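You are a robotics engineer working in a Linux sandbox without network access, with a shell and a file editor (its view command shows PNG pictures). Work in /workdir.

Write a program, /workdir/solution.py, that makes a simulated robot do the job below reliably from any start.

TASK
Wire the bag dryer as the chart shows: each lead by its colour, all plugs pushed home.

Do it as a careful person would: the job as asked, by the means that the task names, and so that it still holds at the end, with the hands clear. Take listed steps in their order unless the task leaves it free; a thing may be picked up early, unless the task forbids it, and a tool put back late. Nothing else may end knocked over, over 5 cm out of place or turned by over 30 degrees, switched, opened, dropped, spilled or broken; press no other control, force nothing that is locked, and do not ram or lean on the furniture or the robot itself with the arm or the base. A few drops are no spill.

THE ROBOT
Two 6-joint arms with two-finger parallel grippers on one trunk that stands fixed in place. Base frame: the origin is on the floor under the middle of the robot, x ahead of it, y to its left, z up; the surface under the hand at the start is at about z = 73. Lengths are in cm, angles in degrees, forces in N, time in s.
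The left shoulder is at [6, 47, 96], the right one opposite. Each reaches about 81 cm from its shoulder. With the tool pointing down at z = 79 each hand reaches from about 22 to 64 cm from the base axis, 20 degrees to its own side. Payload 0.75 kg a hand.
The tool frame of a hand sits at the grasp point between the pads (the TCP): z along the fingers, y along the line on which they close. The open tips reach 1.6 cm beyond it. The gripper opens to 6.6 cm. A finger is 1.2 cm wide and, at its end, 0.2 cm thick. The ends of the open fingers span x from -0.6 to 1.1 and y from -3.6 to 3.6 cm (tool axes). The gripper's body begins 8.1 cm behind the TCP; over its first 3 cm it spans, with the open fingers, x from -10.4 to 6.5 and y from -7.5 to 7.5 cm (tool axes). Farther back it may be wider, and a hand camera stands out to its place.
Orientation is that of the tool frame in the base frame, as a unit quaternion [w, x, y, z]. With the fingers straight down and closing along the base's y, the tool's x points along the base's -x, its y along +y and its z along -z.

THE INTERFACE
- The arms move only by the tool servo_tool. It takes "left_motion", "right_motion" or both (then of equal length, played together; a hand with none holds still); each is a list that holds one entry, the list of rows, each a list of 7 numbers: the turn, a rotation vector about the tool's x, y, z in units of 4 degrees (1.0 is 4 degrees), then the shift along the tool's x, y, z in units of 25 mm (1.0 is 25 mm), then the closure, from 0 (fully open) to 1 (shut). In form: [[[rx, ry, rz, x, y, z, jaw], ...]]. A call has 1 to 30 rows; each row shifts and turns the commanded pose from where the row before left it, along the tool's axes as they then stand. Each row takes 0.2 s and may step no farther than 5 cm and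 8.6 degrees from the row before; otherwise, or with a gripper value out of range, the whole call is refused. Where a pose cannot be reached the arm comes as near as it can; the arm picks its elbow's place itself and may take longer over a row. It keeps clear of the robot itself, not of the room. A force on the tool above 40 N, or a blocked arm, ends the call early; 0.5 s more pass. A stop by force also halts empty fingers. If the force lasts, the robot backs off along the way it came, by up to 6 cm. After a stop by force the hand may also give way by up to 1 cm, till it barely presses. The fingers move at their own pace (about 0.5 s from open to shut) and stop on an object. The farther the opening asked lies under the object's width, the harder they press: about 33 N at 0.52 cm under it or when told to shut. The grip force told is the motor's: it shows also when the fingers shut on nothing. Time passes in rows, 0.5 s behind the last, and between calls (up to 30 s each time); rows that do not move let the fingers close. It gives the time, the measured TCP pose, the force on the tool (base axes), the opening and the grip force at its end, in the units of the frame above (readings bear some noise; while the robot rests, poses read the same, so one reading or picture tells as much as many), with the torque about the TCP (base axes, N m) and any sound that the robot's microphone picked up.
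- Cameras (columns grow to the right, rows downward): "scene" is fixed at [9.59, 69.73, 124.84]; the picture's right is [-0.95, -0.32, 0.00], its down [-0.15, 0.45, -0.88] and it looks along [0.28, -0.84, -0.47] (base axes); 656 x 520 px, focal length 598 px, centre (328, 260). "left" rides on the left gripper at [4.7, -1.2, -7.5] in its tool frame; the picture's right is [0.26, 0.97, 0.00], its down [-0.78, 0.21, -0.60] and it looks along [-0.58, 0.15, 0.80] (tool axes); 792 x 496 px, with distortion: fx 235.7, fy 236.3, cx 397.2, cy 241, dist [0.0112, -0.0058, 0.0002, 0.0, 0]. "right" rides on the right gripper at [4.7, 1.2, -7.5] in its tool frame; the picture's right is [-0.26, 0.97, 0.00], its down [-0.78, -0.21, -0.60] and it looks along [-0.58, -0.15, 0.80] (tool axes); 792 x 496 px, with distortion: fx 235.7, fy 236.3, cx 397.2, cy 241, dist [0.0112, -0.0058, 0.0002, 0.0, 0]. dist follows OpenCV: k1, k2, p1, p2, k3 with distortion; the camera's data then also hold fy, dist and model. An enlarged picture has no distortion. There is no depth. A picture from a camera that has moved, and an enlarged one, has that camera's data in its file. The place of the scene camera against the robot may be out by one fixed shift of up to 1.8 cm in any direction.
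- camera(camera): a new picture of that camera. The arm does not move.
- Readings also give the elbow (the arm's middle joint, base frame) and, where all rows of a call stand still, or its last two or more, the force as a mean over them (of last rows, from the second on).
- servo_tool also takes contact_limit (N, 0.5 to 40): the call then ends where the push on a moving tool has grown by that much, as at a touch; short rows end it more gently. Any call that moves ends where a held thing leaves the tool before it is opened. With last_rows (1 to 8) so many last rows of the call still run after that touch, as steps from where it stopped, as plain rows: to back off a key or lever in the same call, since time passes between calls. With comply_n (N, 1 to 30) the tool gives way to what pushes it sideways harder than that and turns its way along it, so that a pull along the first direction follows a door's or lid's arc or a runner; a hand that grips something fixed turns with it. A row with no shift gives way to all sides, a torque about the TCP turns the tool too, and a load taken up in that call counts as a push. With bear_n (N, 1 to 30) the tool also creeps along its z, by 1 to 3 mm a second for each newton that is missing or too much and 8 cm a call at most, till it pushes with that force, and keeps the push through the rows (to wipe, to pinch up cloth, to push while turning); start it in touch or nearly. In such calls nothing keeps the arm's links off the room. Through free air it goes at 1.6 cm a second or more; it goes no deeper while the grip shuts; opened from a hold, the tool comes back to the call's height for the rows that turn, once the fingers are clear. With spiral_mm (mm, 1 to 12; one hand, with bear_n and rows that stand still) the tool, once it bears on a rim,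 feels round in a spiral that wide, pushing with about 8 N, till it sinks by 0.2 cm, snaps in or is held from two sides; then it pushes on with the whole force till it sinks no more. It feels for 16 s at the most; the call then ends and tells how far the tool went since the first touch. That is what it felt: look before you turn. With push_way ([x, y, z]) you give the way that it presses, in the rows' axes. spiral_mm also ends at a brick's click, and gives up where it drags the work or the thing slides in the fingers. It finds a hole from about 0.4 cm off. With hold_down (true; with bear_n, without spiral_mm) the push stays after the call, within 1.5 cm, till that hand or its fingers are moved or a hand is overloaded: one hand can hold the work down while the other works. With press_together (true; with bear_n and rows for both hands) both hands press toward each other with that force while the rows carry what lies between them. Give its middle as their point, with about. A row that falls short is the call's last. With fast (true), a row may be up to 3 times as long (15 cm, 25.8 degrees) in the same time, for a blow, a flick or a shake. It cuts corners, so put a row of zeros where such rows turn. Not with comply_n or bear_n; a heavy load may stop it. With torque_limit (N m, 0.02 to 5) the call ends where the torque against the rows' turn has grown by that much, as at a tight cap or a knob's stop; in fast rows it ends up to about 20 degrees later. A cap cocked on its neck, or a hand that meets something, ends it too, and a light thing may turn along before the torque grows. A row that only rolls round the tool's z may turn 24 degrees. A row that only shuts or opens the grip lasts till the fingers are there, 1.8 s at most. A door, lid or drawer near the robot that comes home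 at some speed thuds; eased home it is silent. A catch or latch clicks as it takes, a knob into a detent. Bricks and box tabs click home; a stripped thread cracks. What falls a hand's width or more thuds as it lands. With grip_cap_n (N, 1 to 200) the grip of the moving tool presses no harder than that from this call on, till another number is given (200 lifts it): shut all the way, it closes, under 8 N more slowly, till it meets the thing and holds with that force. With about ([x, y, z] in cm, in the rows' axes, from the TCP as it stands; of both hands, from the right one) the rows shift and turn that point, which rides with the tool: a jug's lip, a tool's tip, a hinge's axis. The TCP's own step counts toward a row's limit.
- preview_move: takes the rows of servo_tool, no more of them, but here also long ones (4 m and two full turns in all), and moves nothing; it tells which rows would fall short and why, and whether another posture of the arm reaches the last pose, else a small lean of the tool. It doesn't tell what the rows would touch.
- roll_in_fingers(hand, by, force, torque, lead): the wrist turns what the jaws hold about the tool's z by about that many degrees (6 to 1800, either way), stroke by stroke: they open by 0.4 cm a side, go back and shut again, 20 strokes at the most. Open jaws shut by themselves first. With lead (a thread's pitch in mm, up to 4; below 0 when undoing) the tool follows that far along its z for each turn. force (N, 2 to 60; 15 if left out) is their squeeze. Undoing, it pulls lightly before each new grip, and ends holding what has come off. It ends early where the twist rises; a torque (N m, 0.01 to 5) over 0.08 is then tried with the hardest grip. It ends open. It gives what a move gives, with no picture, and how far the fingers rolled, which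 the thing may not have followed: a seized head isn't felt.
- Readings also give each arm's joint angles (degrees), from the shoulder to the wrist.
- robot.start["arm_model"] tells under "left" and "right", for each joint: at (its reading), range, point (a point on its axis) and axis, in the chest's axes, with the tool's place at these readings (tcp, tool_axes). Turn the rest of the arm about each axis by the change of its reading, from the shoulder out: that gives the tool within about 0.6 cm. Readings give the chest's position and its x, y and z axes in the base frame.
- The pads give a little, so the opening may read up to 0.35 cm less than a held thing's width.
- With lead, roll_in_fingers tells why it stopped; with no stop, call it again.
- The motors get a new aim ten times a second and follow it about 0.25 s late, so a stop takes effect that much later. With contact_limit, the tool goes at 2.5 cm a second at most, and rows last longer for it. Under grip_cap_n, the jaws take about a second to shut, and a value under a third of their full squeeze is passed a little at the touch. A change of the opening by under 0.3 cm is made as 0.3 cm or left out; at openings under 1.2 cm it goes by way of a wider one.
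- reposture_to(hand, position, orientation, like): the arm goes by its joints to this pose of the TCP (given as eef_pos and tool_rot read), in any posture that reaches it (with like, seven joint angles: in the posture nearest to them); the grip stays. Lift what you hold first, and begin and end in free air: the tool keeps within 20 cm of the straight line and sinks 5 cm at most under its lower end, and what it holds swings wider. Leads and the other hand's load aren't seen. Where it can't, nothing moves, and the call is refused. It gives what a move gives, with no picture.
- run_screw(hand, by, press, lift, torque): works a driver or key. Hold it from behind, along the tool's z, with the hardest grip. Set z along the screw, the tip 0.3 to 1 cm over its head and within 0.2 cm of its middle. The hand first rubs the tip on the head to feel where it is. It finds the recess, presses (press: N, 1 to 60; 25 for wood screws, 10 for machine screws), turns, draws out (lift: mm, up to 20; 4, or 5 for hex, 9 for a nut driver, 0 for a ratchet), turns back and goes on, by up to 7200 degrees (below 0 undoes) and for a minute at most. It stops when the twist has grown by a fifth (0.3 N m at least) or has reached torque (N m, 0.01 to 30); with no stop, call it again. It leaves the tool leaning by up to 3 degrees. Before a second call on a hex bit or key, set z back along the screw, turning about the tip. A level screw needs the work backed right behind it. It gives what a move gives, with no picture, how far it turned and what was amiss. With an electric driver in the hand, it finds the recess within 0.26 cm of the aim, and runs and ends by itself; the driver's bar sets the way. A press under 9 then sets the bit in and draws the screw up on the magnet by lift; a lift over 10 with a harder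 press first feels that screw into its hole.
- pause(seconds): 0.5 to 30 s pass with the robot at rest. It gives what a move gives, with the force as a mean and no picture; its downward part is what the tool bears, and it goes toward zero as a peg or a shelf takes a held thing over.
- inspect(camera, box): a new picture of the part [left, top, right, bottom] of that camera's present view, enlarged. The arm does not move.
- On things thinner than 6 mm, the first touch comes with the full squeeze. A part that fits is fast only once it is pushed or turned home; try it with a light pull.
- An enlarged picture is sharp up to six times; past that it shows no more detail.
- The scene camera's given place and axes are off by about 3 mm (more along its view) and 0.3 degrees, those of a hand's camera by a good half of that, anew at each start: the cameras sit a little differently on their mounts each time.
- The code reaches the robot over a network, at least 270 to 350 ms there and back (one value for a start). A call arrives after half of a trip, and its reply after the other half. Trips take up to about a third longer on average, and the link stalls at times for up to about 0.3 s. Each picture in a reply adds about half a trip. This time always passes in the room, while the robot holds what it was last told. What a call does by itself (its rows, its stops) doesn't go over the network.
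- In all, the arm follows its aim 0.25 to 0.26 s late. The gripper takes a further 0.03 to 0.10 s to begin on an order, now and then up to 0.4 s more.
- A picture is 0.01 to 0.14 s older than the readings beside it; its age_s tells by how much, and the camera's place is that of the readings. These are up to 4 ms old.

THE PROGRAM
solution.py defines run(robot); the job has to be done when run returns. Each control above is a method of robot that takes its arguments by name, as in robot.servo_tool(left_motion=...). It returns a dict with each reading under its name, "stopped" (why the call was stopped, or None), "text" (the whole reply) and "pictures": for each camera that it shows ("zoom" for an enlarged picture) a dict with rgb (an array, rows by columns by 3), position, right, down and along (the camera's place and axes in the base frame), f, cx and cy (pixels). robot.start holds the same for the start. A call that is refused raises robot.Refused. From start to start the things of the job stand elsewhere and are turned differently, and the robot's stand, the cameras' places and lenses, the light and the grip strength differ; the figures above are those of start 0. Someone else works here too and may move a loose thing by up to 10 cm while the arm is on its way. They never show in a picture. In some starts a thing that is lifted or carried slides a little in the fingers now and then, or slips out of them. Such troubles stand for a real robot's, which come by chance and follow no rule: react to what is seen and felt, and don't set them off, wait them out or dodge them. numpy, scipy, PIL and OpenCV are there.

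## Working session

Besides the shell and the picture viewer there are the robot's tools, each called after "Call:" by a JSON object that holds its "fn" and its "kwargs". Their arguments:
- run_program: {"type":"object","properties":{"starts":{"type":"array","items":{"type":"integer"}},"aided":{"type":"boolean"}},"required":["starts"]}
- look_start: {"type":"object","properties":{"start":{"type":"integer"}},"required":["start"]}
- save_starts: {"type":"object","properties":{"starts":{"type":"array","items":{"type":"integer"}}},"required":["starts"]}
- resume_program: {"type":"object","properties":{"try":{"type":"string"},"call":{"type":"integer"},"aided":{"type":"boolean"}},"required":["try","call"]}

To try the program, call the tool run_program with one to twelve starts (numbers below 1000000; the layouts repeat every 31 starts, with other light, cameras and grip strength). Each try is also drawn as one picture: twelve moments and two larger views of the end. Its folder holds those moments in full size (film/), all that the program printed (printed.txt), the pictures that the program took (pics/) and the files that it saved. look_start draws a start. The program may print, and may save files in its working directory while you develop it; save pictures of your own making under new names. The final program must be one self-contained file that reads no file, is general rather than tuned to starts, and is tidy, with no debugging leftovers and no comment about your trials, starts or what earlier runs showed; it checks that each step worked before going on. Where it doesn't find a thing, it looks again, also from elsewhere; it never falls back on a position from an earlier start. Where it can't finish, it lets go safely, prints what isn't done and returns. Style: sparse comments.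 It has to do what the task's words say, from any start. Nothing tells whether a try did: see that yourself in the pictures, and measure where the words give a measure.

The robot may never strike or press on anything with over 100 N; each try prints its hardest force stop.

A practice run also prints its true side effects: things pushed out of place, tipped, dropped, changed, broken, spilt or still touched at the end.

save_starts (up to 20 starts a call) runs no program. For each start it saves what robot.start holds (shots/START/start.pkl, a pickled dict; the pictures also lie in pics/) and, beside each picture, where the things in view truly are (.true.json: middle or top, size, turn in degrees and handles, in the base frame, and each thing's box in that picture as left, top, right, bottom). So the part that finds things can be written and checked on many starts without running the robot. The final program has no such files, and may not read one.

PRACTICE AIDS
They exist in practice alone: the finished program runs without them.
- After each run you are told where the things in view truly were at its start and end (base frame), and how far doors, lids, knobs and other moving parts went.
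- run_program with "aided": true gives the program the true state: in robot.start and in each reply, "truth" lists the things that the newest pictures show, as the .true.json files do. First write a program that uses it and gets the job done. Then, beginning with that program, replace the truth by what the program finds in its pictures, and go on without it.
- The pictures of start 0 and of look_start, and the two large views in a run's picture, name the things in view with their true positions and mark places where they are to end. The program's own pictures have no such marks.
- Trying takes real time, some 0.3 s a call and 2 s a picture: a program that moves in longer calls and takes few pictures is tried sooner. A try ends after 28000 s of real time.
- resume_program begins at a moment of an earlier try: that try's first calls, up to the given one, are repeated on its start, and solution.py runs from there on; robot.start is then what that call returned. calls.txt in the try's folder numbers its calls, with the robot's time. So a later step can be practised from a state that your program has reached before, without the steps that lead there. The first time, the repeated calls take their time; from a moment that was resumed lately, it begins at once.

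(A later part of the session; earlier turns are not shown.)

```bash
cd /workdir/dev; cat p2_panels.py p2_tchart.py p3_plugs.py; cat d_log.py x7.py build.sh lg.py
```

```text
# ---------------------------------------------------------------- the front panels

SOCKET_Z = 4.0
# name: (y of the middle, grey of the paint, grey of the print, half length of the name)
UNITS = {'paste warmer': (28.43, 82, 205, 4.5), 'bag counter': (15.77, 145, 35, 4.2),
         'timer': (0.0, 190, 35, 4.4), 'drying plate': (-17.48, 48, 200, 4.4), 'blower': (-30.97, 66, 170, 3.0)}
# name: (unit, y from the unit's middle, radius of the bore)
SOCKETS = {'1': ('timer', 6, 0.325), '2': ('timer', 2, 0.225), '3': ('timer', -2, 0.325), '4': ('timer', -6, 0.325),
           'paste warmer': ('paste warmer', 0, 0.325), 'bag counter': ('bag counter', 0, 0.225),
           'drying plate': ('drying plate', 0, 0.325), 'blower': ('blower', 0, 0.325)}
PORTS, DEVICES = tuple(SOCKETS)[:4], tuple(SOCKETS)[4:]
GRAIN, PANEL_Y, PANEL_Z = 0.02, 8.0, 7.4


def socket_pose(name):
    unit, y, _ = SOCKETS[name]
    return shift(0, UNITS[unit][0] + y, SOCKET_Z)


@lru_cache(None)
def lettering(text):
    """The print of a unit's name, a port's number or a socket's label; 1 is ink."""
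    sheet = cv2.imdecode(np.frombuffer(base64.b64decode(LETTERING), np.uint8), cv2.IMREAD_GRAYSCALE) / np.float32(255)
    if text in UNITS:
        line = 55 * list(UNITS).index(text)
        return sheet[line:line + 55]
    if text in PORTS:
        return sheet[330:, 60 * int(text) - 60:60 * int(text)]
    return sheet[275:330, :130] if text == '12 V' else sheet[275:330, 130:260]


@lru_cache(None)
def panel_art(unit):
    """The unit's panel as seen from the front, and its landmarks as (y, z, half width, half height)."""
    _, paint, ink, half = UNITS[unit]
    art = np.full((round(PANEL_Z / GRAIN), round(2 * PANEL_Y / GRAIN)), paint, np.float32)

    def stamp(text, y, top):
        letters = lettering(text)
        row, col = round((PANEL_Z - top) / GRAIN), round((PANEL_Y - y) / GRAIN) - letters.shape[1] // 2
        art[row:row + letters.shape[0], col:col + letters.shape[1]] += letters * (ink - paint)

    stamp(unit, 0, 1.8)
    marks = [(y, 1.2, 0.72, 0.56) for y in np.linspace(0.6 - half, half - 0.6, round(1.8 * half))]
    rows, cols = np.indices(art.shape) + 0.5
    for name, (owner, y, bore) in SOCKETS.items():
        if owner != unit:
            continue
        if unit == 'timer':
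            stamp(name, y, 6.5)
            marks.append((y, 5.8, 0.64, 0.72))
        else:
            stamp('OUT' if unit == 'bag counter' else '12 V', 0, 6.4)
            marks += [(0.6, 5.84, 0.72, 0.56), (-0.7, 5.84, 0.64, 0.56)]
        radius = np.hypot(PANEL_Y - cols * GRAIN - y, PANEL_Z - rows * GRAIN - SOCKET_Z)
        art += np.clip((bore + 0.07 - radius) / GRAIN + 0.5, 0, 1) * (150 - paint)
        art += np.clip((bore - radius) / GRAIN + 0.5, 0, 1) * (35 - 150)
        marks.append((y, SOCKET_Z, bore + 0.2, bore + 0.2))
    return art, marks


def panel_grid(y, z, half_y, half_z, step):
    ys = y - step * np.arange(-round(half_y / step), round(half_y / step) + 1)
    zs = z - step * np.arange(-round(half_z / step), round(half_z / step) + 1)
    return np.stack(np.broadcast_arrays(0.0, ys[None, :], zs[:, None]), -1)


@lru_cache(None)
def art_patch(unit, mark, step, blur_y, blur_z):
    art = cv2.GaussianBlur(panel_art(unit)[0], (0, 0), sigmaX=blur_y / GRAIN, sigmaY=blur_z / GRAIN)
    grid = panel_grid(*mark, step)
    cols, rows = (PANEL_Y - grid[..., 1]) / GRAIN - 0.5, (PANEL_Z - grid[..., 2]) / GRAIN - 0.5
    return cv2.remap(art, cols.astype(np.float32), rows.astype(np.float32), cv2.INTER_LINEAR)


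def best_match(image, patch):
    """The correlation at the best place of the patch, and that place's offset from the image's middle."""
    score = cv2.matchTemplate(image, patch, cv2.TM_CCOEFF_NORMED)
    row, col = np.unravel_index(score.argmax(), score.shape)
    if not (0 < row < score.shape[0] - 1 and 0 < col < score.shape[1] - 1):
        return 0.0, np.zeros(2)
    fine = [(a - c) / (2 * (a - 2 * b + c) - 1e-9)
            for a, b, c in (score[row, col - 1:col + 2], score[row - 1:row + 2, col])]
    return float(score[row, col]), np.array([col, row]) + fine - (np.array(score.shape[::-1]) - 1) / 2


def spot_landmarks(picture, camera, reach, least):
    """Rows of (bench point, ray, its error) for the landmarks found within `reach` of where they are due."""
    found = []
    for unit, (middle, *_) in UNITS.items():
        to_camera = inv(camera) @ shift(y=middle)
        for mark in panel_art(unit)[1]:
            y, z, half_y, half_z = mark
            corners = carry(to_camera, [(0, y + a * half_y, z + b * half_z) for a in (-1, 1) for b in (-1, 1)])
            px = picture.pixels(corners)
            if corners[:, 2].min() < 2 or not picture.shows(px).all():
                continue
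            pixel = np.array([2 * half_y / norm(px[2] - px[0]), 2 * half_z / norm(px[1] - px[0])])
            if pixel.max() > 0.25:
                continue
            step = 0.02 if pixel.min() < 0.04 and reach < 0.5 else 0.04
            blur = 0.015 * 1.5 ** np.maximum(0, np.round(np.log(0.65 * pixel / 0.015) / np.log(1.5)))
            patch = art_patch(unit, mark, step, *blur)
            grid = panel_grid(y, z, half_y + reach, half_z + reach, step)
            score, off = best_match(picture.sample(picture.grey, picture.pixels(carry(to_camera, grid))), patch)
            if score > least:
                seen = carry(to_camera, (0, y - off[0] * step, z - off[1] * step))
                error = np.hypot(0.25 / picture.focal[0], 0.008 / seen[2])
                found.append([0, middle + y, z, *(seen[:2] / seen[2]), error])
    return found


def fit_camera(found, camera, prior, slack, tolerance):
    """The camera pose that fits the landmarks, held loosely to the prior; also the inliers and the pose's spread."""
    found = np.array(found)
    sigma = np.repeat([np.radians(slack[0]), slack[1]], 3)

    def misses(pose):
        seen = carry(inv(pose), found[:, :3])
        return (seen[:, :2] / seen[:, 2:] - found[:, 3:5]) / found[:, 5:]

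    def residuals(six, weights):
        pose = camera @ twist(six)
        off = inv(prior) @ pose
        return np.r_[(misses(pose) * weights[:, None]).ravel(), np.r_[rotvec(off), off[:3, 3]] / sigma]

    six = np.zeros(6)
    for scale in (*np.geomspace(tolerance, 2, 5), 2):
        weights = 1 / (1 + (norm(misses(camera @ twist(six)), axis=1) / scale) ** 2)
        now = residuals(six, weights)
        slope = np.column_stack([(residuals(six + 1e-5 * e, weights) - now) / 1e-5 for e in np.eye(6)])
        six = six - np.linalg.lstsq(slope, now, rcond=None)[0]
    pose = camera @ twist(six)
    spread = np.sqrt(np.diag(inv(slope.T @ slope)))
    return pose, found[norm(misses(pose), axis=1) < 3], (np.degrees(norm(spread[:3])), norm(spread[3:]))


def agreeing(found, camera):
    """The camera turned by the offset on which most landmarks agree."""
    found = np.array(found)
    due = carry(inv(camera), found[:, :3])
    due /= norm(due, axis=1, keepdims=True)
    seen = np.column_stack([found[:, 3:5], np.ones(len(found))])
    turns = np.cross(seen / norm(seen, axis=1, keepdims=True), due)
    close = norm(turns[:, None] - turns[None], axis=2) < 0.015
    return camera @ twist(np.r_[turns[close[close.sum(1).argmax()]].mean(0), 0, 0, 0])


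def locate(pictures, prior, reach=1.2, slack=(2.0, 0.7)):
    """The camera's pose in the bench frame as (pose, inliers, spread), or None."""
    camera, fix = prior, None
    for radius, least, tolerance in ((reach, 0.7, 20), (0.4, 0.8, 8), (0.16, 0.86, 3)):
        found = [row for picture in pictures for row in spot_landmarks(picture, camera, radius, least)]
        if len(found) < 4:
            return None
        fix = fit_camera(found, camera if fix else agreeing(found, camera), prior, slack, tolerance)
        camera = fix[0]
    return fix if len(fix[1]) >= 4 else None


def search_panels(pictures, guess):
    """Like locate, where the row of units may be far from the guess."""
    step, hits = 0.1, []
    for picture in pictures:
        for depth in (-3, 0, 3, 6):
            for roll in (-6, -3, 0, 3, 6):
                plane = shift(depth, guess[1, 3], 2) @ turned(roll=roll)
                grid = carry(inv(guess) @ plane, panel_grid(0, 0, 36, 7, step))
                image = picture.sample(picture.grey, picture.pixels(grid))
                image += np.indices(image.shape).sum(0) % 2 * np.float32(4)
                for unit, (middle, _, _, half) in UNITS.items():
                    score, off = best_match(image, art_patch(unit, (0, 1.3, half + 0.3, 0.8), step, 0.08, 0.1))
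                    origin = plane @ shift(0, -off[0] * step - middle, -off[1] * step - 1.3)
                    hits.append((score, inv(origin) @ guess))
    best = None
    for _, camera in sorted(hits, key=lambda hit: -hit[0])[:6]:
        fix = locate(pictures, camera, 0.8, (6.0, 4.0))
        fix = fix and locate(pictures, fix[0], 0.8, (6.0, 4.0))
        if fix and (best is None or len(fix[1]) > len(best[1])):
            best = fix
        if best and len(best[1]) >= 24:
            break
    return best if best and len(best[1]) >= 12 else None



# ---------------------------------------------------------------- the chart

CHART = shift(12.5) @ turned(0, -30)
CHART_STEP = 0.1


def chart_sign(name, size):
    """A port's number, dark on light, or a device's name, light on dark, at about the chart's size."""
    letters = lettering(name)
    if name in PORTS:
        letters, scale = 1 - letters, 2.55
    else:
        half = UNITS[name][3]
        margin = max(0, letters.shape[1] // 2 - round(half / GRAIN) - 8)
        letters, scale = letters[:, margin:letters.shape[1] - margin], 5.7 / half
    scale *= size * GRAIN / CHART_STEP
    return cv2.GaussianBlur(cv2.resize(letters, None, fx=scale, fy=scale, interpolation=cv2.INTER_AREA), (0, 0), 1)


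def line_colour(strip, paper):
    """The colour of the line that runs through this strip of the chart; None where the strip is hidden."""
    rows = np.median(strip, 1) + 8
    blank = rows[rows.sum(1).argmax()]
    red, green, blue = np.log(rows / blank).T
    scores = {'red': red - green, 'yellow': green - blue, 'blue': blue - red, 'white': np.array(0.25)}
    return max(scores, key=lambda colour: scores[colour].max()) if blank.mean() > 0.6 * paper else None


def read_chart(picture, camera, names):
    """Which lead the chart draws to each of the ports, or of the devices, as {colour: name}; empty if unclear."""
    least, beside = (0.8, (2.8, 4.0)) if names == PORTS else (0.6, (-8.8, -7.4))
    for roll in (0, -2.5, 2.5, -5, 5):
        grid = carry(inv(camera) @ CHART @ turned(roll=roll), panel_grid(0, 18, 28, 15, CHART_STEP))
        rgb = picture.sample(picture.rgb, picture.pixels(grid))
        grey = rgb.mean(2, dtype=np.float32) + np.indices(rgb.shape[:2]).sum(0) % 2 * np.float32(4)
        wiring, columns = {}, []
        for name in names:
            score, off = max((best_match(grey.astype(np.float32), chart_sign(name, size))
                              for size in np.geomspace(0.85, 1.18, 12)), key=lambda match: match[0])
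            col, row = off + np.array(grey.shape[::-1]) / 2
            left, right = (int(col + way / CHART_STEP) for way in beside)
            strip = rgb[max(0, int(row) - 9):int(row) + 10, max(0, left):max(0, right)]
            if score > least and strip.size:
                wiring[line_colour(strip, np.percentile(grey, 90))] = name
                columns.append(col * CHART_STEP)
        if len(wiring) == len(names) and None not in wiring and np.ptp(columns) < 1.5:
            return wiring
    return {}

# ---------------------------------------------------------------- the plugs

# A plug's frame lies in the middle of its body's front face, x along the pin.
LENGTH, WIDTH, HEIGHT, EDGE, SLEEVE = 2.8, 1.3, 1.2, 0.265, 1.0
LYING_Z = 0.47
PIN = {'red': 1.0, 'white': 1.4, 'yellow': 1.0, 'blue': 1.0}
# weights on log red, green and blue that set each colour off against the bench and the fingers
TINT = {'red': (1, -1, 0), 'white': (-0.5, 0, 1.5), 'yellow': (-0.7, 1.7, -0.85), 'blue': (-0.7, 0, 0.8)}
CIRCLE = np.array([(np.cos(a), np.sin(a)) for a in np.linspace(0, 2 * np.pi, 24, endpoint=False)])


def tint(rgb, colour):
    return np.log(rgb + np.float32(8)) @ np.float32(TINT[colour])


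def plug_hulls(picture, pose):
    """The outlines of body, sleeve and cord, each as points of the plug's frame and as pixels."""
    corners = np.array([(x, y, z) for x in (-EDGE, EDGE - LENGTH) for y in (EDGE - WIDTH / 2, WIDTH / 2 - EDGE)
                        for z in (EDGE - HEIGHT / 2, HEIGHT / 2 - EDGE)])
    sight = corners - inv(pose)[:3, 3]
    across = np.cross(sight, pose[1, :3])
    axes = np.stack([across, np.cross(sight, across)], 1)
    body = corners[:, None] + EDGE * CIRCLE @ (axes / norm(axes, axis=2, keepdims=True))

    def cone(*rings):
        return np.vstack([np.insert(radius * CIRCLE, 0, x, axis=1) for x, radius in rings])

    hulls = []
    for points in (body.reshape(-1, 3), cone((-LENGTH, 0.42), (-LENGTH - SLEEVE, 0.275)),
                   cone((-LENGTH - SLEEVE, 0.25), (-LENGTH - SLEEVE - 1, 0.35))):
        pixels = picture.pixels(carry(pose, points)).astype(np.float32)
        order = cv2.convexHull(pixels, returnPoints=False)[:, 0]
        hulls.append((points[order], pixels[order]))
    return hulls


def plug_outline(picture, pose, count=110):
    """Points along the plug's silhouette, with their pixels and outward normals."""
    hulls, found = plug_hulls(picture, pose), []
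    gap = max(cv2.arcLength(hulls[0][1], True) / count, 0.1)
    for part, (points, pixels) in enumerate(hulls[:2]):
        sides = np.roll(pixels, -1, 0) - pixels
        ends = np.r_[0, np.cumsum(norm(sides, axis=1), dtype=float)]
        for along in np.arange(0, ends[-1] - 0.01, gap):
            i = np.searchsorted(ends, along, 'right') - 1
            point = points[i] + (points[(i + 1) % len(points)] - points[i]) * (along - ends[i]) / norm(sides[i])
            found.append((*point, sides[i, 1] / norm(sides[i]), -sides[i, 0] / norm(sides[i]), part))
    found = np.reshape(found, (-1, 6))
    pixels = picture.pixels(carry(pose, found[:, :3]))
    bare = [picture.shows(pixel) and all(cv2.pointPolygonTest(hull[1], tuple(pixel), True) < -gap
                                         for other, hull in enumerate(hulls) if other != part)
            for pixel, part in zip(pixels, found[:, 5])]
    return found[bare, :3], pixels[bare], found[bare, 3:5]


def find_edges(picture, colour, pixels, normals, reach, scale):
    """How far along each normal the colour ends, and how clearly; `scale` is the pixels to a cm."""
    span = int(np.clip(scale / 30, 1.5, 4) + 0.5)
    steps = np.arange(-reach - span - 1, reach + span + 2)
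    line = pixels[:, None] + normals[:, None] * steps[:, None]
    aside = normals[:, None, ::-1] * (1, -1) * span / 2
    rgb = np.mean([picture.sample(picture.rgb, line + k * aside) for k in (-1, 0, 1)], 0, dtype=np.float32)
    tints = tint(rgb, colour)
    drop = np.clip(tints[:, :-2 * span] - tints[:, 2 * span:], 0, 0.7)
    slope = norm((rgb[:, :-2] - rgb[:, 2:]) * (0.55, 0.77, 0.33), axis=2)
    slope = slope[:, span - 1:slope.shape[1] - span + 1]
    score = drop * np.sqrt(slope) * np.exp(-0.5 * (steps[span:-span] / reach) ** 2)
    rows, best = np.arange(len(score)), score[:, 1:-1].argmax(1) + 1
    a, b, c = (slope[rows, best + k] for k in (-1, 0, 1))
    fine = np.clip((c - a) / np.maximum(2 * (2 * b - a - c), 1e-3), -1, 1)
    return steps[span:-span][best] + fine, np.clip(drop[rows, best] / 0.35, 0, 1) * np.clip(b / 10, 0, 1)


def fit_plug(picture, colour, prior, slack, reach):
    """The plug's pose in the camera's frame, and the share of its outline that the picture bears out.

    `slack` is how far it may be from the prior, as roll, pitch, yaw (degrees) and x, y, z; `reach` is in cm.
    """
    pose, sigma = prior, np.r_[np.radians(slack[:3]), slack[3:]]
    six, scale = np.zeros(6), picture.focal[0] / max(prior[2, 3], 3)
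    noise = np.hypot(0.55, 0.005 * scale)
    for radius in np.geomspace(max(reach * scale, 4 * noise), max(2, 4 * noise), 6):
        points, pixels, normals = plug_outline(picture, pose)
        if len(points) < 40:
            return pose, 0.0
        offsets, clear = find_edges(picture, colour, pixels, normals, round(radius), scale)
        edges = pixels + normals * offsets[:, None]

        def misses(six):
            return ((picture.pixels(carry(prior @ twist(six), points)) - edges) * normals).sum(1)

        now = misses(six)
        slope = np.column_stack([(misses(six + 1e-4 * e) - now) / 1e-4 for e in np.eye(6)])
        step = np.zeros(6)
        for width in np.geomspace(radius / 2, max(noise, radius / 6), 4):
            weights = clear / (1 + ((now + slope @ step) / width) ** 2) / (3 * noise) ** 2
            step = -np.linalg.solve(slope.T * weights @ slope + np.diag(sigma ** -2),
                                    slope.T * weights @ now + six / sigma ** 2)
        six = six + step
        pose = prior @ twist(six)
    return pose, float(np.mean(clear * (abs(now + slope @ step) < 2.5 * noise)))


# ---------------------------------------------------------------- the bench from above

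MAP_SHAPE, MAP_STEP, MAP_CORNER = (360, 1020), 0.1, (-0.6, 50.0)


def map_place(rows, cols):
    return np.stack(np.broadcast_arrays(MAP_CORNER[0] - rows * MAP_STEP, MAP_CORNER[1] - cols * MAP_STEP, 0.6), -1)


def map_at(layer, points):
    cells = np.clip(np.round((MAP_CORNER - points[..., :2]) / MAP_STEP).astype(int), 0, np.array(MAP_SHAPE) - 1)
    return layer[cells[..., 0], cells[..., 1]]


def room_for(colour, masks):
    """How far each place is from the leads of other colours."""
    others = np.any([mask for other, mask in masks.items() if other != colour], 0)
    _, labels, stats, _ = cv2.connectedComponentsWithStats(others.astype(np.uint8))
    others &= (stats[:, 2:4].max(1) * MAP_STEP > 2.5)[labels] & (stats[:, cv2.CC_STAT_AREA] > 60)[labels]
    return cv2.distanceTransform((~others).astype(np.uint8), cv2.DIST_L2, 5) * MAP_STEP


class Overview:
    """A picture laid onto the map, with each lead picked out by its colour against the bench's."""

    def __init__(self, picture, camera):
        self.picture, self.camera = picture, camera
        seen = carry(inv(camera), map_place(*np.indices(MAP_SHAPE)))
        pixels = picture.pixels(seen)
        shown = picture.shows(pixels) & (seen[..., 2] > 3) & (norm(seen, axis=2) < 45)
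        rgb = picture.sample(cv2.GaussianBlur(picture.rgb, (0, 0), 0.6), pixels)
        lit = rgb[shown & (rgb[..., 0] > 60)]
        bench = np.median(lit, 0) if len(lit) else np.full(3, 100)
        red, green, blue = np.moveaxis(np.log((rgb + 8.0) / (bench + 8.0)), -1, 0)
        self.valid = shown & (np.maximum(red, blue) > -0.55)
        masks = {'red': red - green > 0.3, 'blue': blue - red > 0.75,
                 'yellow': (2 * green - red - blue > 0.22) & (blue - red < 0.3)}
        fringe = cv2.dilate(masks['blue'].astype(np.uint8), np.ones((5, 5))) > 0
        masks['white'] = (blue - red > 0.17) & (green > -0.05) & ~masks['yellow'] & ~fringe
        self.masks = {colour: mask & self.valid for colour, mask in masks.items()}

    def behind(self, point):
        """The place on the map that this point hides."""
        eye = self.camera[:3, 3]
        return eye + (point - eye) * (eye[2] - 0.6) / max(eye[2] - point[2], 0.1)

    def plugs(self, colour):
        """The poses of the plugs of this colour that lie on the bench, the clearest first."""
        mask = self.masks[colour]
        depth = cv2.distanceTransform(np.pad(mask, 1).astype(np.uint8), cv2.DIST_L2, 5)[1:-1, 1:-1] * MAP_STEP
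        _, _, stats, middles = cv2.connectedComponentsWithStats((depth > 0.42).astype(np.uint8))
        areas = stats[:, cv2.CC_STAT_AREA] * MAP_STEP ** 2
        headings = np.arange(0, 360, 5)
        ways = np.column_stack([np.cos(np.radians(headings)), np.sin(np.radians(headings)), 0 * headings])
        found = []
        for blob in [i for i in np.argsort(abs(areas - 2)) if 0.25 < areas[i] < 9 and middles[i, 1] * MAP_STEP > 1.2][:6]:
            middle = map_place(*middles[blob][::-1])
            behind, ahead = (map_at(mask, middle + ways[:, None] * np.arange(*span, 0.1)[:, None]).mean(1)
                             for span in ((-3.4, 1.0), (2.6, 3.6)))
            score = np.convolve(np.tile(behind - 0.5 * ahead, 3), (1, 2, 3, 2, 1), 'same')[72:144]
            fits = []
            for heading in headings[score.argmax()] + np.array([0, -25, 25, 180]):
                guess = shift(*middle[:2], LYING_Z) @ turned(heading) @ shift(1.5)
                pose, share = fit_plug(self.picture, colour, inv(self.camera) @ guess, (4, 4, 20, 1, 0.7, 0.25), 0.7)
                fits.append((share, self.camera @ pose))
                if share > 0.85:
                    break
            found.append(max(fits, key=lambda fit: fit[0]))
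        return [pose for share, pose in sorted(found, key=lambda fit: -fit[0]) if share > 0.55]

import pickle, time, glob
np.set_printoptions(precision=2, suppress=True, linewidth=170)
RESUME = None
SPY = None
def note(*words):
    if SPY.script: return
    print(f'[{len(SPY.log)}]', *[round(float(w), 2) if isinstance(w, (float, np.floating)) else w for w in words])
class Spy:
    def __init__(s, robot):
        s._r = robot; s.start = robot.start; s.log = []; s.Refused = robot.Refused; s.script = []
        if RESUME:
            s.start, log = pickle.load(open(sorted(glob.glob(f'/workdir/runs/{RESUME[0]:03d}_*'))[0] + '/log.pkl', 'rb'))
            s.script = log[:RESUME[1]]
    def __getattr__(s, name):
        f = getattr(s._r, name)
        def call(**kw):
            if s.script:
                n, k, r = s.script.pop(0)
                assert n == name, (n, name, len(s.log))
                s.log.append((n, k, r))
                if not s.script: print('--- live ---')
                return r
            r = f(**kw); s.log.append((name, kw, r))
            more = [l for l in r['text'].split('\n') if not l.startswith(('left', 'right', 'chest', 't:'))] if 'left_eef_pos' in r else []
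            more = [l for l in more if not l.startswith('stops so far')]
            if more or r['stopped']: note('!!', r['stopped'], more)
            return r
        return call
    def save(s):
        pickle.dump((s.start, s.log), open('log.pkl', 'wb'))
job_run = run
def run(robot):
    global SPY
    SPY = Spy(robot)
    try: trial(SPY)
    finally: SPY.save()

def trial(robot):
    job_run(robot)
#!/bin/bash
# usage: build.sh [extra files]  -> dev/core.py (library) and ../solution.py
cd /workdir/dev; cat p[0-9]_*.py > core.py
if [ $# -gt 0 ]; then cat core.py "$@" > ../solution.py; else cp core.py ../solution.py; fi
import pickle,glob,sys,cv2,numpy as np
from mont import mont
def load(run):
    d=sorted(glob.glob(f'/workdir/runs/{int(run):03d}_*'))[0]
    return pickle.load(open(d+'/log.pkl','rb'))
def pics(log): return [(i,c,p) for i,(n,k,r) in enumerate(log) for c,p in r.get('pictures',{}).items()]
if __name__=='__main__':
    st,log=load(sys.argv[1]); P=pics(log)
    if len(sys.argv)==2: print([(n,i,c) for n,(i,c,p) in enumerate(P)]); sys.exit()
    sel=eval('np.r_['+sys.argv[2]+']'); cols=int(sys.argv[3]); sc=float(sys.argv[4])
    ims=[(P[k][2]['rgb'][::-1,::-1,::-1] if log[P[k][0]][1].get('camera')!='scene' else P[k][2]['rgb'][...,::-1]).copy() for k in sel]
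    ims=[cv2.resize(i,(792,496)) for i in ims]
    mont(ims,cols,sc,'/workdir/dev/m1.png',[f'{k%len(P)}:call{P[k][0]+1}' for k in sel])
```

```bash
cd /workdir/runs; rm -f 017_start14/log.pkl.bak; du -sh 017*; sed -n 1,330p 017_start6/printed.txt | cut -c1-170
```

```text
1.2G	017_start14
1.2G	017_start20
321M	017_start5
279M	017_start6
[1] travel right False [0.21 0.2 ] [ 28. -14. 120.  -0.  73.  28.]
[2] travel left False [0.11 0.29] [ 58.   8. 118. -52.  44.  94.]
[4] left fixes 1 {} [ 52.81 -10.85  72.99  -0.7 ]
[5] travel left False [0.39 0.19] [ 59.  24. 111. -74.  36. 108.]
[7] left fixes 2 {} [ 52.5  -11.02  73.15  -1.25]
[8] travel left False [0.7  0.67] [ 67.  46.  75. -56.  59. 104.]
[10] left fixes 3 {} [ 52.78 -10.82  73.09  -0.57]
[12] travel left False [0.38 0.52] [ 63.  39.  65. -32.  65.  72.]
[13] left fixes 4 {'red': '1', 'white': '2', 'yellow': '3', 'blue': '4'} [ 52.83 -10.93  73.09  -0.63]
[14] travel left False [0.38 1.38] [ 28. -15. 121.  -2.  73.  28.]
[15] travel right False [0.21 0.26] [ 42.  -3. 131. -55.  32.  86.]
[16] right fixes 1 {'red': 'paste warmer', 'white': 'bag counter', 'yellow': 'drying plate', 'blue': 'blower'} [ 53.51 -10.36  73.28   0.04]
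[17] travel right False [0.04 0.32] [  32.    4.  145. -121.   21.  141.]
[18] right fixes 2 {'red': 'paste warmer', 'white': 'bag counter', 'yellow': 'drying plate', 'blue': 'blower'} [ 52.92 -10.86  73.27  -0.56]
[19] travel right False [0.85 1.14] [ 52.  20. 126. -76.  40. 125.]
[20] right fixes 3 {'red': 'paste warmer', 'white': 'bag counter', 'yellow': 'drying plate', 'blue': 'blower'} [ 52.91 -10.85  73.27  -0.58]
[22] travel right False [0.27 0.4 ] [ 29. -14. 121.   3.  73.  25.]
[23] travel left False [0.52 0.42] [ 64.  28.  83. -23.  62.  71.]
[24] seen red 2 ('1', array([-8.94,  1.86,  0.38]), 7) ('paste warmer', array([-12.48,  28.6 ,   0.38]), 8)
[24] seen white 2 ('2', array([-8.85,  6.75,  0.35]), -8) ('bag counter', array([-7.02, 22.21,  0.43]), -6)
[24] seen yellow 1 ('drying plate', array([-5.98, -9.95,  0.39]), -14)
[24] seen blue 1 ('4', array([-5.41, -2.08,  0.41]), -5)
[25] travel left False [0.45 0.81] [ 29. -14. 120.  -2.  73.  28.]
[26] travel right False [0.2  0.24] [ 45.  -2. 126. -18.  44.  56.]
[27] seen red 1 ('1', array([-8.97,  1.88,  0.46]), 7) ('paste warmer', array([-12.48,  28.6 ,   0.38]), 8)
[27] seen white 1 ('2', array([-8.86,  6.95,  0.37]), -7) ('bag counter', array([-7.02, 22.21,  0.43]), -6)
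[27] seen yellow 2 ('drying plate', array([ -9.33, -25.21,   0.33]), -15) ('3', array([-5.9 , -9.81,  0.33]), -11)
[27] seen blue 2 ('blower', array([ -7.74, -29.  ,   0.46]), -5) ('4', array([-5.43, -2.13,  0.46]), -5)
[27] === next connect drying plate
[27] plan 0.38 right 1 [ 0. 25.  0.] [ 0. -0.  0.]
[28] travel right False [0.15 0.39] [ 26.  19. 130. -52.  20.  88.]
[30] measure True [ -9.45 -25.07   0.46] [-12.3   -0.38   0.  ] 1.0
[30] room 2.9
[33] down [-0.08  0.1  -0.01] [-1.2  -0.01  0.  ]
[37] measure True [ -1.8  -17.62   3.58] [-1.02  6.52 -2.53] 0.61
[38] approach [-0.8  -0.18 -0.05]
[39] approach [-0.44 -0.08 -0.07]
[40] approach [-0.24 -0.01  0.01]
[41] touch [0.07 0.03 0.03]
[42] feel 3 [ 0.46 -0.32  0.1 ] [-1.89 -1.61 -0.2 ]
[46] measure True [ -2.29 -17.58   4.  ] [-0.01  0.67 -0.25] 0.56
[47] approach [-0.83  0.   -0.01]
[48] approach [-0.51 -0.03 -0.03]
[49] touch [ 0.06 -0.08 -0.06]
[50] feel 3 [ 0.44 -0.19  0.18] [-2.29 -0.82  0.4 ]
[54] measure True [ -2.14 -17.46   4.04] [-0.38  0.07  0.32] 0.59
[55] approach [-0.82 -0.04  0.03]
[56] approach [-0.53  0.05  0.01]
[57] touch [ 0.12 -0.04 -0.02]
[58] feel 3 [ 0.41 -0.36  0.06] [-1.8  -0.61  0.7 ]
[62] measure True [ -2.31 -17.32   4.09] [-0.01 -0.6  -0.24] 0.57
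[63] approach [-0.85 -0.02 -0.05]
[64] approach [-0.54 -0.05 -0.02]
[65] touch [0.16 0.12 0.07]
[66] feel 3 [ 0.48 -0.33  0.15] [-1.19 -1.31 -0.4 ]
[70] measure True [ -2.32 -17.46   3.73] [ 0.53 -1.46  0.29] 0.58
[71] approach [-0.95 -0.04 -0.09]
[72] approach [-0.4   0.03  0.09]
[73] approach [-0.17 -0.05  0.09]
[74] approach [-0.08 -0.07  0.04]
[75] touch [ 0.02 -0.   -0.04]
[76] feel 3 [ 0.42 -0.23  0.03] [-0.39 -0.9   0.5 ]
[77] push 10 [ 0.61 -0.18  0.05] 0.27 [-12.49  -1.09   0.3 ]
[78] push 13 [ 0.63 -0.16  0.05] 0.16 [-17.39  -1.12   1.1 ]
[79] push 16 [ 0.64 -0.15  0.06] 0.14 [-20.39  -1.94   3.  ]
[80] push 18 [ 0.66 -0.14  0.07] 0.41 [-22.29  -1.36   3.9 ]
[81] push 20 [ 0.67 -0.13  0.08] 0.25 [-24.89  -1.77   2.7 ]
[82] push 22 [ 1.43 -0.08  0.56] 1.09 [-18.09  -0.83   3.  ]
[83] push 24 [ 3.12 -0.18  1.75] 2.87 [-17.51   1.68   7.1 ]
[86] measure True [  1.19 -17.55   5.68] [-2.11  5.03  1.56] 0.19
[88] measure True [  1.18 -17.52   5.69] [-1.37  4.32  1.44] 0.18
[90] measure True [  0.96 -17.67   6.09] [0.53 2.94 2.65] 0.15
[92] measure True [  1.29 -17.53   5.82] [-1.72 14.73  1.69] 0.16
[94] measure True [  0.79 -17.68   5.86] [ -0.04 -10.92   1.3 ] 0.16
yellow plug for drying plate: the plug is not seen in the fingers
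[99] travel right False [0.17 0.49] [ 26. -17. 143. -11.  37.  33.]
[100] seen red 1 ('1', array([-8.99,  1.83,  0.48]), 8) ('paste warmer', array([-12.48,  28.6 ,   0.38]), 8)
[100] seen white 1 ('2', array([-8.8 ,  7.09,  0.34]), -7) ('bag counter', array([-7.02, 22.21,  0.43]), -6)
[100] seen yellow 2 ('drying plate', array([-10.66, -24.45,   0.35]), -16) ('3', array([-3.23, -8.61,  0.38]), -2)
[100] seen blue 2 ('blower', array([ -7.68, -29.03,   0.4 ]), -6) ('4', array([-5.46, -2.17,  0.48]), -5)
[100] === next connect blower
[100] plan 0.71 right 1 [ 0. 35.  0.] [  0.  -0. -10.]
[101] travel right False [0.22 0.43] [  18.   18.  138. -118.   17.  140.]
[103] measure True [ -7.72 -28.97   0.36] [-4.76  0.68  0.13] 0.98
[103] room 20.88
[105] down [ 0.01 -0.02 -0.04] [-0.8  -0.11  1.2 ]
[109] measure True [ -2.39 -31.41   3.69] [ -1.05   2.56 -11.03] 0.5
[110] approach [-1.04  0.04 -0.09]
[111] approach [-0.49 -0.11 -0.01]
[112] approach [-0.32  0.08  0.03]
[113] approach [-0.15 -0.17  0.  ]
[114] touch [ 0.16 -0.02  0.02]
[115] feel 3 [ 0.43 -0.08  0.09] [-3.4  -0.52  0.7 ]
[116] push 10 [0.62 0.01 0.03] 0.29 [-6.9  -0.25 -1.4 ]
[117] push 13 [ 0.73 -0.02  0.01] 0.35 [-16.1    0.18   0.2 ]
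[118] push 16 [ 0.77 -0.02  0.01] 0.21 [-18.8    0.06   2.8 ]
[119] push 18 [ 0.82  0.02 -0.  ] 0.16 [-23.89  -1.57   2.6 ]
[120] push 20 [ 0.84  0.01 -0.  ] 0.18 [-26.09  -1.79   2.1 ]
[121] push 22 [0.91 0.   0.01] 0.22 [-29.3   -0.51   4.8 ]
[122] push 24 [0.92 0.01 0.01] 0.08 [-31.2   -0.12   4.3 ]
[123] push 26 [1.01 0.01 0.05] 0.39 [-31.5   -0.63   3.9 ]
[124] push 28 [ 1.07 -0.01  0.08] 0.34 [-33.39  -0.94   3.  ]
[125] push 30 [1.16 0.03 0.12] 0.17 [-32.19  -0.83   2.8 ]
[128] measure True [ -0.3 -30.9   5.1] [  0.22   6.03 -10.5 ] 0.35
[130] measure True [ -0.19 -31.05   4.01] [-0.16 -7.42 -9.91] 0.58
[134] measure True [ -0.36 -30.98   3.99] [ 0.34 -0.09 -8.22] 0.83
[134] RESULT blower False 0.36
[134] === next reseat blower
[134] plan 6.48 right 1 [ 0. 35.  0.] [ 0. -0.  0.]
[136] travel right False [0.54 0.64] [  9.  18. 129. -92.   6. 100.]
[138] measure True [ -0.4  -30.96   4.02] [ 0.27 -0.4  -7.94] 0.78
[138] RESULT blower False 0.4
[140] down [0.07 0.12 0.01] [-1.9  -0.21  1.3 ]
[142] push 10 [ 0.71 -0.01 -0.01] 0.49 [-16.5   -0.61   3.6 ]
[143] push 13 [ 0.71 -0.01 -0.02] 0.29 [-17.79  -1.12   4.3 ]
[144] push 16 [ 0.75 -0.02 -0.03] 0.43 [-21.4   -0.65   3.8 ]
[145] push 18 [ 0.89 -0.04 -0.04] 0.51 [-18.59  -1.43  -0.3 ]
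[146] !! None ['heard: snap']
[146] push 20 [ 1.02 -0.02 -0.04] 0.39 [-18.21   0.68   0.2 ]
[151] measure True [ -0.02 -30.95   4.02] [-0.51  0.18 -1.12] 0.75
[151] RESULT blower True 0.02
[151] === next connect bag counter
[151] plan 0.94 left 1 [ 0. 25.  0.] [ 0. -0.  0.]
[153] travel right False [0.51 0.75] [ 28. -15. 122.   3.  73.  25.]
[154] travel left False [0.12 0.35] [ 49.  37.  94. -34.  35.  66.]
[156] measure True [-7.06 22.13  0.53] [-7.12 -1.16 -0.25] 1.0
[156] room 5.83
[158] down [ 0.07 -0.07  0.08] [0.6 0.5 0.9]
[162] measure True [-2.59 16.02  3.53] [ 0.05  0.69 -0.25] 0.6
[163] approach [-0.95  0.07 -0.16]
[164] approach [-0.43 -0.01 -0.03]
[165] touch [ 0.09  0.06 -0.12]
[166] feel 3 [ 0.14  0.02 -0.1 ] [-5.61  1.57  2.4 ]
[167] feel 6 [ 0.13  0.01 -0.1 ] [-7.7   1.07  2.2 ]
[168] feel 9 [ 0.15  0.01 -0.12] [-12.8    1.04   2.9 ]
[169] feel 12 [ 0.49 -0.01  0.05] [-8.49 -1.54 -2.8 ]
[170] push 10 [ 0.54 -0.01 -0.01] 0.06 [-10.1   -0.15  -0.9 ]
[171] push 13 [ 0.76 -0.03 -0.01] 0.7 [-8.19 -2.54 -3.1 ]
[172] push 16 [ 0.93 -0.02 -0.01] 0.43 [-16.19  -1.17  -3.5 ]
[173] push 18 [ 0.96 -0.03 -0.  ] 0.49 [-16.2   -1.07  -2.2 ]
[174] push 20 [ 0.99 -0.03 -0.  ] 0.41 [-21.01   1.11  -3.5 ]
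[175] push 22 [ 1.24 -0.03 -0.  ] 0.23 [-19.    -0.39  -5.2 ]
[176] !! None ['heard: snap']
[176] push 24 [ 1.45 -0.04 -0.02] 0.28 [-24.62   4.09  -3.4 ]
[181] measure True [ 0.03 15.76  4.01] [-0.26 -0.22 -1.43] 1.0
[181] RESULT bag counter True -0.03
[183] travel left False [0.29 0.55] [ 64.  28.  83. -23.  61.  71.]
[184] seen red 2 ('1', array([-8.92,  1.84,  0.4 ]), 7) ('paste warmer', array([-12.47,  28.64,   0.38]), 8)
[184] seen white 1 ('2', array([-9.12,  7.05,  0.48]), 15)
[184] seen yellow 1 ('drying plate', array([-10.66, -24.45,   0.35]), -16) ('3', array([-3.14, -8.74,  0.39]), -6)
[184] seen blue 1 ('4', array([-5.42, -2.03,  0.44]), -1)
[184] === next connect paste warmer
[184] plan 0.62 left 1 [ 0. 25.  0.] [ 0. -0.  0.]
[185] travel left False [0.29 0.58] [ 52.  28. 112. -44.  34.  93.]
[187] measure True [-12.52  28.56   0.61] [ 7.56 -1.17 -0.51] 1.0
[187] room 14.71
[192] down [-0.1   0.06 -0.09] [ 0.31 -2.5  -0.8 ]
[196] measure True [-2.47 28.53  3.43] [0.44 1.49 1.28] 0.62
[197] approach [-0.95  0.19 -0.18]
[198] approach [-0.56  0.18 -0.14]
[199] approach [-0.3  -0.09 -0.09]
[200] approach [-0.15 -0.02 -0.03]
[201] touch [-0.    0.   -0.02]
[202] feel 3 [0.23 0.11 0.01] [-2.9   0.39  0.5 ]
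[203] feel 6 [ 0.36  0.06 -0.  ] [-6.01  1.17 -0.5 ]
[204] feel 9 [ 0.48  0.05 -0.  ] [-9.    0.46 -2.  ]
[205] push 10 [ 0.52 -0.01 -0.01] 0.32 [-11.91   1.15  -0.7 ]
[206] push 13 [ 0.6  -0.02 -0.01] 0.51 [-13.5    0.34  -0.9 ]
[207] push 16 [ 0.64 -0.03 -0.01] 0.47 [-16.8    0.62  -2.4 ]
[208] push 18 [ 0.72 -0.03 -0.02] 0.23 [-18.4   -0.08  -0.3 ]
[209] push 20 [ 0.72 -0.04 -0.02] 0.56 [-21.4  -0.3  -2.2]
[210] push 22 [ 0.74 -0.05 -0.02] 0.57 [-22.9  -0.7  -1.1]
[211] push 24 [ 0.77 -0.04 -0.03] 0.61 [-26.    -0.52  -1.  ]
[212] push 26 [ 0.81 -0.03 -0.02] 0.62 [-26.09  -2.62  -1.9 ]
[213] push 28 [ 0.89 -0.03  0.02] 0.58 [-26.1   -0.82  -3.  ]
[214] push 30 [ 0.97 -0.02  0.02] 0.43 [-29.39  -1.33  -3.9 ]
[217] measure True [-0.04 28.52  3.97] [-0.62 -2.37 -0.23] 0.6
[221] measure True [-0.08 28.45  3.98] [-1.36 -0.49 -2.05] 0.61
[221] RESULT paste warmer False 0.08
[223] travel left False [0.22 0.27] [ 64.  28.  83. -23.  62.  71.]
[224] seen red 1 ('1', array([-8.92,  1.78,  0.4 ]), 4)
[224] seen white 1 ('2', array([-9.12,  7.04,  0.47]), 15)
[224] seen yellow 1 ('drying plate', array([-10.66, -24.45,   0.35]), -16) ('3', array([-3.14, -8.74,  0.4 ]), -6)
[224] seen blue 1 ('4', array([-5.42, -2.05,  0.43]), -1)
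[224] === next connect drying plate
[224] plan 0.38 right 1 [ 0. 35.  0.] [ 0. -0.  0.]
[225] travel left False [0.08 0.87] [ 29. -14. 121.  -2.  73.  28.]
[226] travel right False [0.38 0.93] [ 34.  20. 136. -85.  27. 130.]
[228] measure True [-10.78 -24.54   0.42] [-16.93   0.51   0.35] 1.0
[228] room 2.5
[234] down [-0.05  0.05  0.02] [-0.1  0.1 -0.2]
[238] measure True [ -2.35 -17.69   4.02] [-0.76  3.02 -0.59] 0.77
[239] approach [-0.88 -0.13  0.01]
[240] approach [-0.51 -0.13 -0.12]
[241] approach [-0.31  0.11  0.04]
[242] approach [-0.16 -0.02  0.03]
[243] touch [ 0.03 -0.02 -0.01]
[244] feel 3 [ 0.21 -0.01 -0.03] [-4.5  -0.92 -0.5 ]
[245] feel 6 [ 0.32 -0.   -0.  ] [-6.8   0.87  0.  ]
[246] feel 9 [ 0.46 -0.01 -0.06] [-12.79  -1.16   1.1 ]
[247] push 10 [0.57 0.02 0.05] 0.12 [-15.98  -3.88   4.4 ]
[248] push 13 [0.63 0.02 0.03] 0.36 [-19.49  -2.29   4.4 ]
[249] push 16 [0.82 0.   0.03] 0.31 [-17.7   -0.88   1.3 ]
[250] !! None ['heard: snap']
[250] push 18 [0.98 0.01 0.04] 0.33 [-18.6   -0.59  -0.2 ]
[251] push 20 [ 1.05 -0.01  0.02] 0.16 [-24.19  -1.72   2.9 ]
[256] measure True [ -0.02 -17.46   4.04] [0.13 0.27 0.18] 1.0
[256] RESULT drying plate True 0.02
[258] travel right False [0.16 0.28] [ 45.  -1. 126. -18.  43.  56.]
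[259] seen red 1 ('1', array([-9.01,  1.81,  0.43]), 5)
[259] seen white 1 ('2', array([-9.16,  7.05,  0.42]), 16)
[259] seen yellow 1 ('3', array([-3.49, -8.84,  0.4 ]), -27)
[259] seen blue 1 ('4', array([-5.46, -2.04,  0.45]), 3)
[259] free 2 -3.08 [-7.   10.05  0.47]
[259] free 3 -3.33 [-4.   -9.59  0.47]
[259] free 4 -1.96 [-4.   -4.29  0.47]
[259] free 1 -2.23 [-4.   10.81  0.47]
[259] === next move_aside 3
[259] free 3 -3.33 [-4.   -9.59  0.47]
[259] plan 0.61 right 1 [ 0. 18.  0.] [ 0. -0.  0.]
[260] travel right False [0.45 0.91] [ 40.  39.  87. -18.  50.  77.]
[262] measure True [-3.56 -8.88  0.48] [-28.72  -0.78  -0.19] 1.0
[262] room 15.06
[264] down [ 0.04 -0.08  0.01] [-2.39 -1.21  1.4 ]
[271] travel right False [0.12 0.47] [ 45.  -1. 126. -18.  42.  56.]
[272] seen red 1 ('1', array([-9.  ,  1.78,  0.43]), 5)
[272] seen white 1 ('2', array([-9.15,  7.04,  0.42]), 16)
[272] seen yellow 1 ('3', array([ -4.38, -10.43,   0.38]), -25)
[272] seen blue 1 ('4', array([-5.47, -2.05,  0.47]), 4)
[272] === next connect 4
[272] plan 0.67 right 1 [ 0. 25.  0.] [ 0. -0.  0.]
[273] travel right False [0.3  0.76] [ 47.  37.  93. -27.  35.  63.]
[275] measure True [-5.39 -2.    0.43] [ 3.43 -0.18  0.24] 1.0
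[275] room 3.44
[278] down [-0.03  0.06  0.02] [-2.09 -1.61  1.4 ]
[282] measure True [-2.05 -6.12  3.72] [-0.08  3.9  -0.38] 0.65
[283] approach [-0.89  0.09 -0.06]
[284] approach [-0.46  0.06  0.06]
[285] approach [-0.25 -0.04  0.05]
[286] touch [ 0.04  0.11 -0.03]
[287] feel 3 [ 0.39 -0.21  0.07] [-3.   -0.31 -1.1 ]
[288] feel 6 [ 0.64 -0.11  0.06] [-6.09 -2.13  0.1 ]
[289] push 10 [ 0.68  0.01 -0.01] 0.1 [-11.1   -0.05   0.7 ]
[290] push 13 [ 0.69  0.   -0.02] 0.08 [-13.71   1.53  -0.9 ]
[291] push 16 [ 0.72 -0.01 -0.01] 0.04 [-15.31   1.42  -1.8 ]
[292] push 18 [ 0.74 -0.01 -0.01] 0.08 [-18.5    0.41  -2.5 ]
[293] push 20 [ 0.79  0.03 -0.  ] 0.11 [-19.4   0.   -1.4]
[294] push 22 [ 0.82  0.03 -0.  ] 0.12 [-22.41   1.29  -1.3 ]
[295] push 24 [ 0.83  0.01 -0.02] 0.29 [-25.3    0.88  -1.1 ]
[296] push 26 [0.88 0.   0.03] 0.29 [-26.1    0.17  -1.  ]
[297] push 28 [0.93 0.03 0.05] 0.22 [-28.79  -1.14   1.7 ]
[298] push 30 [1.   0.04 0.09] 0.26 [-31.88  -3.26   2.6 ]
[301] measure True [-0.4  -6.01  4.05] [-0.05 -8.75  1.  ] 0.71
[305] measure True [-0.48 -5.98  3.97] [-0.29 -0.12  1.17] 0.89
[305] RESULT 4 False 0.48
[305] === next reseat 4
[305] plan 0.67 right 1 [ 0. 25.  0.] [ 0. -0.  0.]
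[307] travel right False [0.35 0.54] [ 40.  34.  92. -24.  38.  57.]
[309] measure True [-0.47 -6.    3.97] [-0.32  0.16  1.04] 1.0
[309] RESULT 4 False 0.47
[312] down [ 0.07 -0.08  0.05] [-1.3  -0.81  0.7 ]
[314] push 10 [0.63 0.03 0.  ] 0.36 [-10.2    0.25   1.6 ]
[315] push 13 [0.67 0.03 0.  ] 0.22 [-13.39  -1.97   0.  ]
[316] push 16 [ 0.76  0.02 -0.04] 0.33 [-12.91   1.44  -2.2 ]
[317] !! None ['heard: snap']
[317] push 18 [0.95 0.03 0.  ] 0.57 [-12.82   4.64  -7.  ]
[318] push 20 [ 1.08  0.05 -0.02] 0.36 [-17.21   1.42  -0.4 ]
[323] measure True [ 0.03 -5.98  3.98] [ 0.26 -0.26  1.36] 0.92
[323] RESULT 4 True -0.03
[323] === next connect 3
[323] plan 0.77 right 1 [ 0. 25.  0.] [ 0. -0.  0.]
[325] travel right False [0.19 0.28] [ 42.  36.  96. -31.  44.  88.]
[327] measure True [ -4.44 -10.43   0.46] [-27.28   0.08   0.26] 1.0
[327] room 2.9
[329] down [0.01 0.03 0.03] [-1.89 -2.21  2.3 ]
[333] measure True [-1.96 -2.22  3.69] [-0.6   2.13 -0.85] 0.71
[334] approach [-0.78  0.   -0.02]
[335] approach [-0.47 -0.06 -0.13]
[336] approach [-0.32  0.04 -0.04]
[337] touch [ 0.04 -0.08 -0.02]
[338] feel 3 [ 0.22 -0.04  0.03] [-2.8  -0.01 -0.5 ]
[339] feel 6 [ 0.38 -0.05  0.03] [-4.9  -0.42 -1.  ]
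[340] feel 9 [ 0.53 -0.04  0.02] [-9.59 -1.95 -0.9 ]
[341] push 10 [ 0.61 -0.01 -0.01] 0.16 [-10.2    0.15  -1.1 ]
[342] push 13 [ 0.68  0.   -0.03] 0.26 [-14.39  -1.87  -0.8 ]
[343] push 16 [ 0.74 -0.03 -0.02] 0.32 [-18.09  -1.69  -0.2 ]
[344] push 18 [ 0.82 -0.01 -0.03] 0.43 [-22.59  -2.41   0.1 ]
[345] push 20 [ 1.   -0.01 -0.05] 0.21 [-20.79  -1.9    0.3 ]
[346] !! None ['heard: snap']
[346] push 22 [ 1.16 -0.01 -0.01] 0.21 [-25.39  -1.92  -0.5 ]
[351] measure True [-0.04 -1.99  4.  ] [ 0.97 -0.53  2.34] 0.94
[351] RESULT 3 True 0.04
[353] travel right False [0.3 0.5] [ 45.  -1. 125. -18.  43.  56.]
[354] seen red 1 ('1', array([-9.05,  1.78,  0.46]), 6)
[354] seen white 1 ('2', array([-9.16,  7.04,  0.42]), 16)
[354] free 2 -3.08 [-7.   10.04  0.47]
[354] free 1 -2.23 [-4.   10.78  0.47]
[354] === next move_aside 2
[354] free 2 -3.08 [-7.   10.04  0.47]
[354] plan 1.12 right 1 [ 0. 18.  0.] [ 0. -0.  0.]
[355] travel right False [0.31 0.4 ] [ 53.  45.  76. -11.  46.  43.]
[357] measure True [-9.17  7.05  0.47] [15.38 -0.55 -0.15] 0.99
[357] room 3.92
[360] down [ 0.04 -0.18 -0.01] [-2.09 -2.41  0.5 ]
[367] travel right False [0.55 0.78] [ 45.  -2. 126. -17.  43.  56.]
[368] seen red 1 ('1', array([-8.99,  1.84,  0.41]), 5)
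[368] seen white 1 ('2', array([-7.26, 10.26,  0.43]), 22)
[368] === next connect 1
[368] plan 0.98 right 1 [ 0. 25.  0.] [ 0. -0.  0.]
[369] travel right False [0.39 0.49] [ 53.  37.  92. -28.  37.  68.]
[371] measure True [-8.99  1.82  0.44] [ 4.66 -0.84  0.07] 1.0
[371] room 5.6
[374] down [-0.05 -0.03 -0.02] [-2.19 -2.01  1.1 ]
[378] measure True [-2.1   5.82  3.54] [-0.04  4.06 -0.8 ] 0.56
[379] approach [-0.8   0.   -0.09]
[380] approach [-0.49  0.14 -0.06]
[381] approach [-0.24  0.07  0.35]
[382] approach [-0.09  0.11  0.01]
[383] touch [-0.02 -0.05 -0.13]
[384] feel 3 [ 0.41 -0.47 -0.16] [-5.88 -4.03  0.9 ]
[388] measure True [-2.26  5.84  3.62] [ 0.31 -0.56  0.25] 0.5
[389] approach [-0.83 -0.03  0.05]
[390] approach [-0.45 -0.02  0.11]
[391] approach [-0.28 -0.11  0.03]
[392] approach [-0.22  0.12  0.04]
[393] touch [ 0.19 -0.02 -0.07]
[394] feel 3 [ 0.45 -0.33 -0.03] [-4.19 -1.32  0.  ]
[398] measure True [-2.43  5.85  3.44] [ 0.04 -1.63  0.46] 0.5
[399] approach [-0.87  0.1   0.19]
[400] approach [-0.29 -0.    0.29]
```

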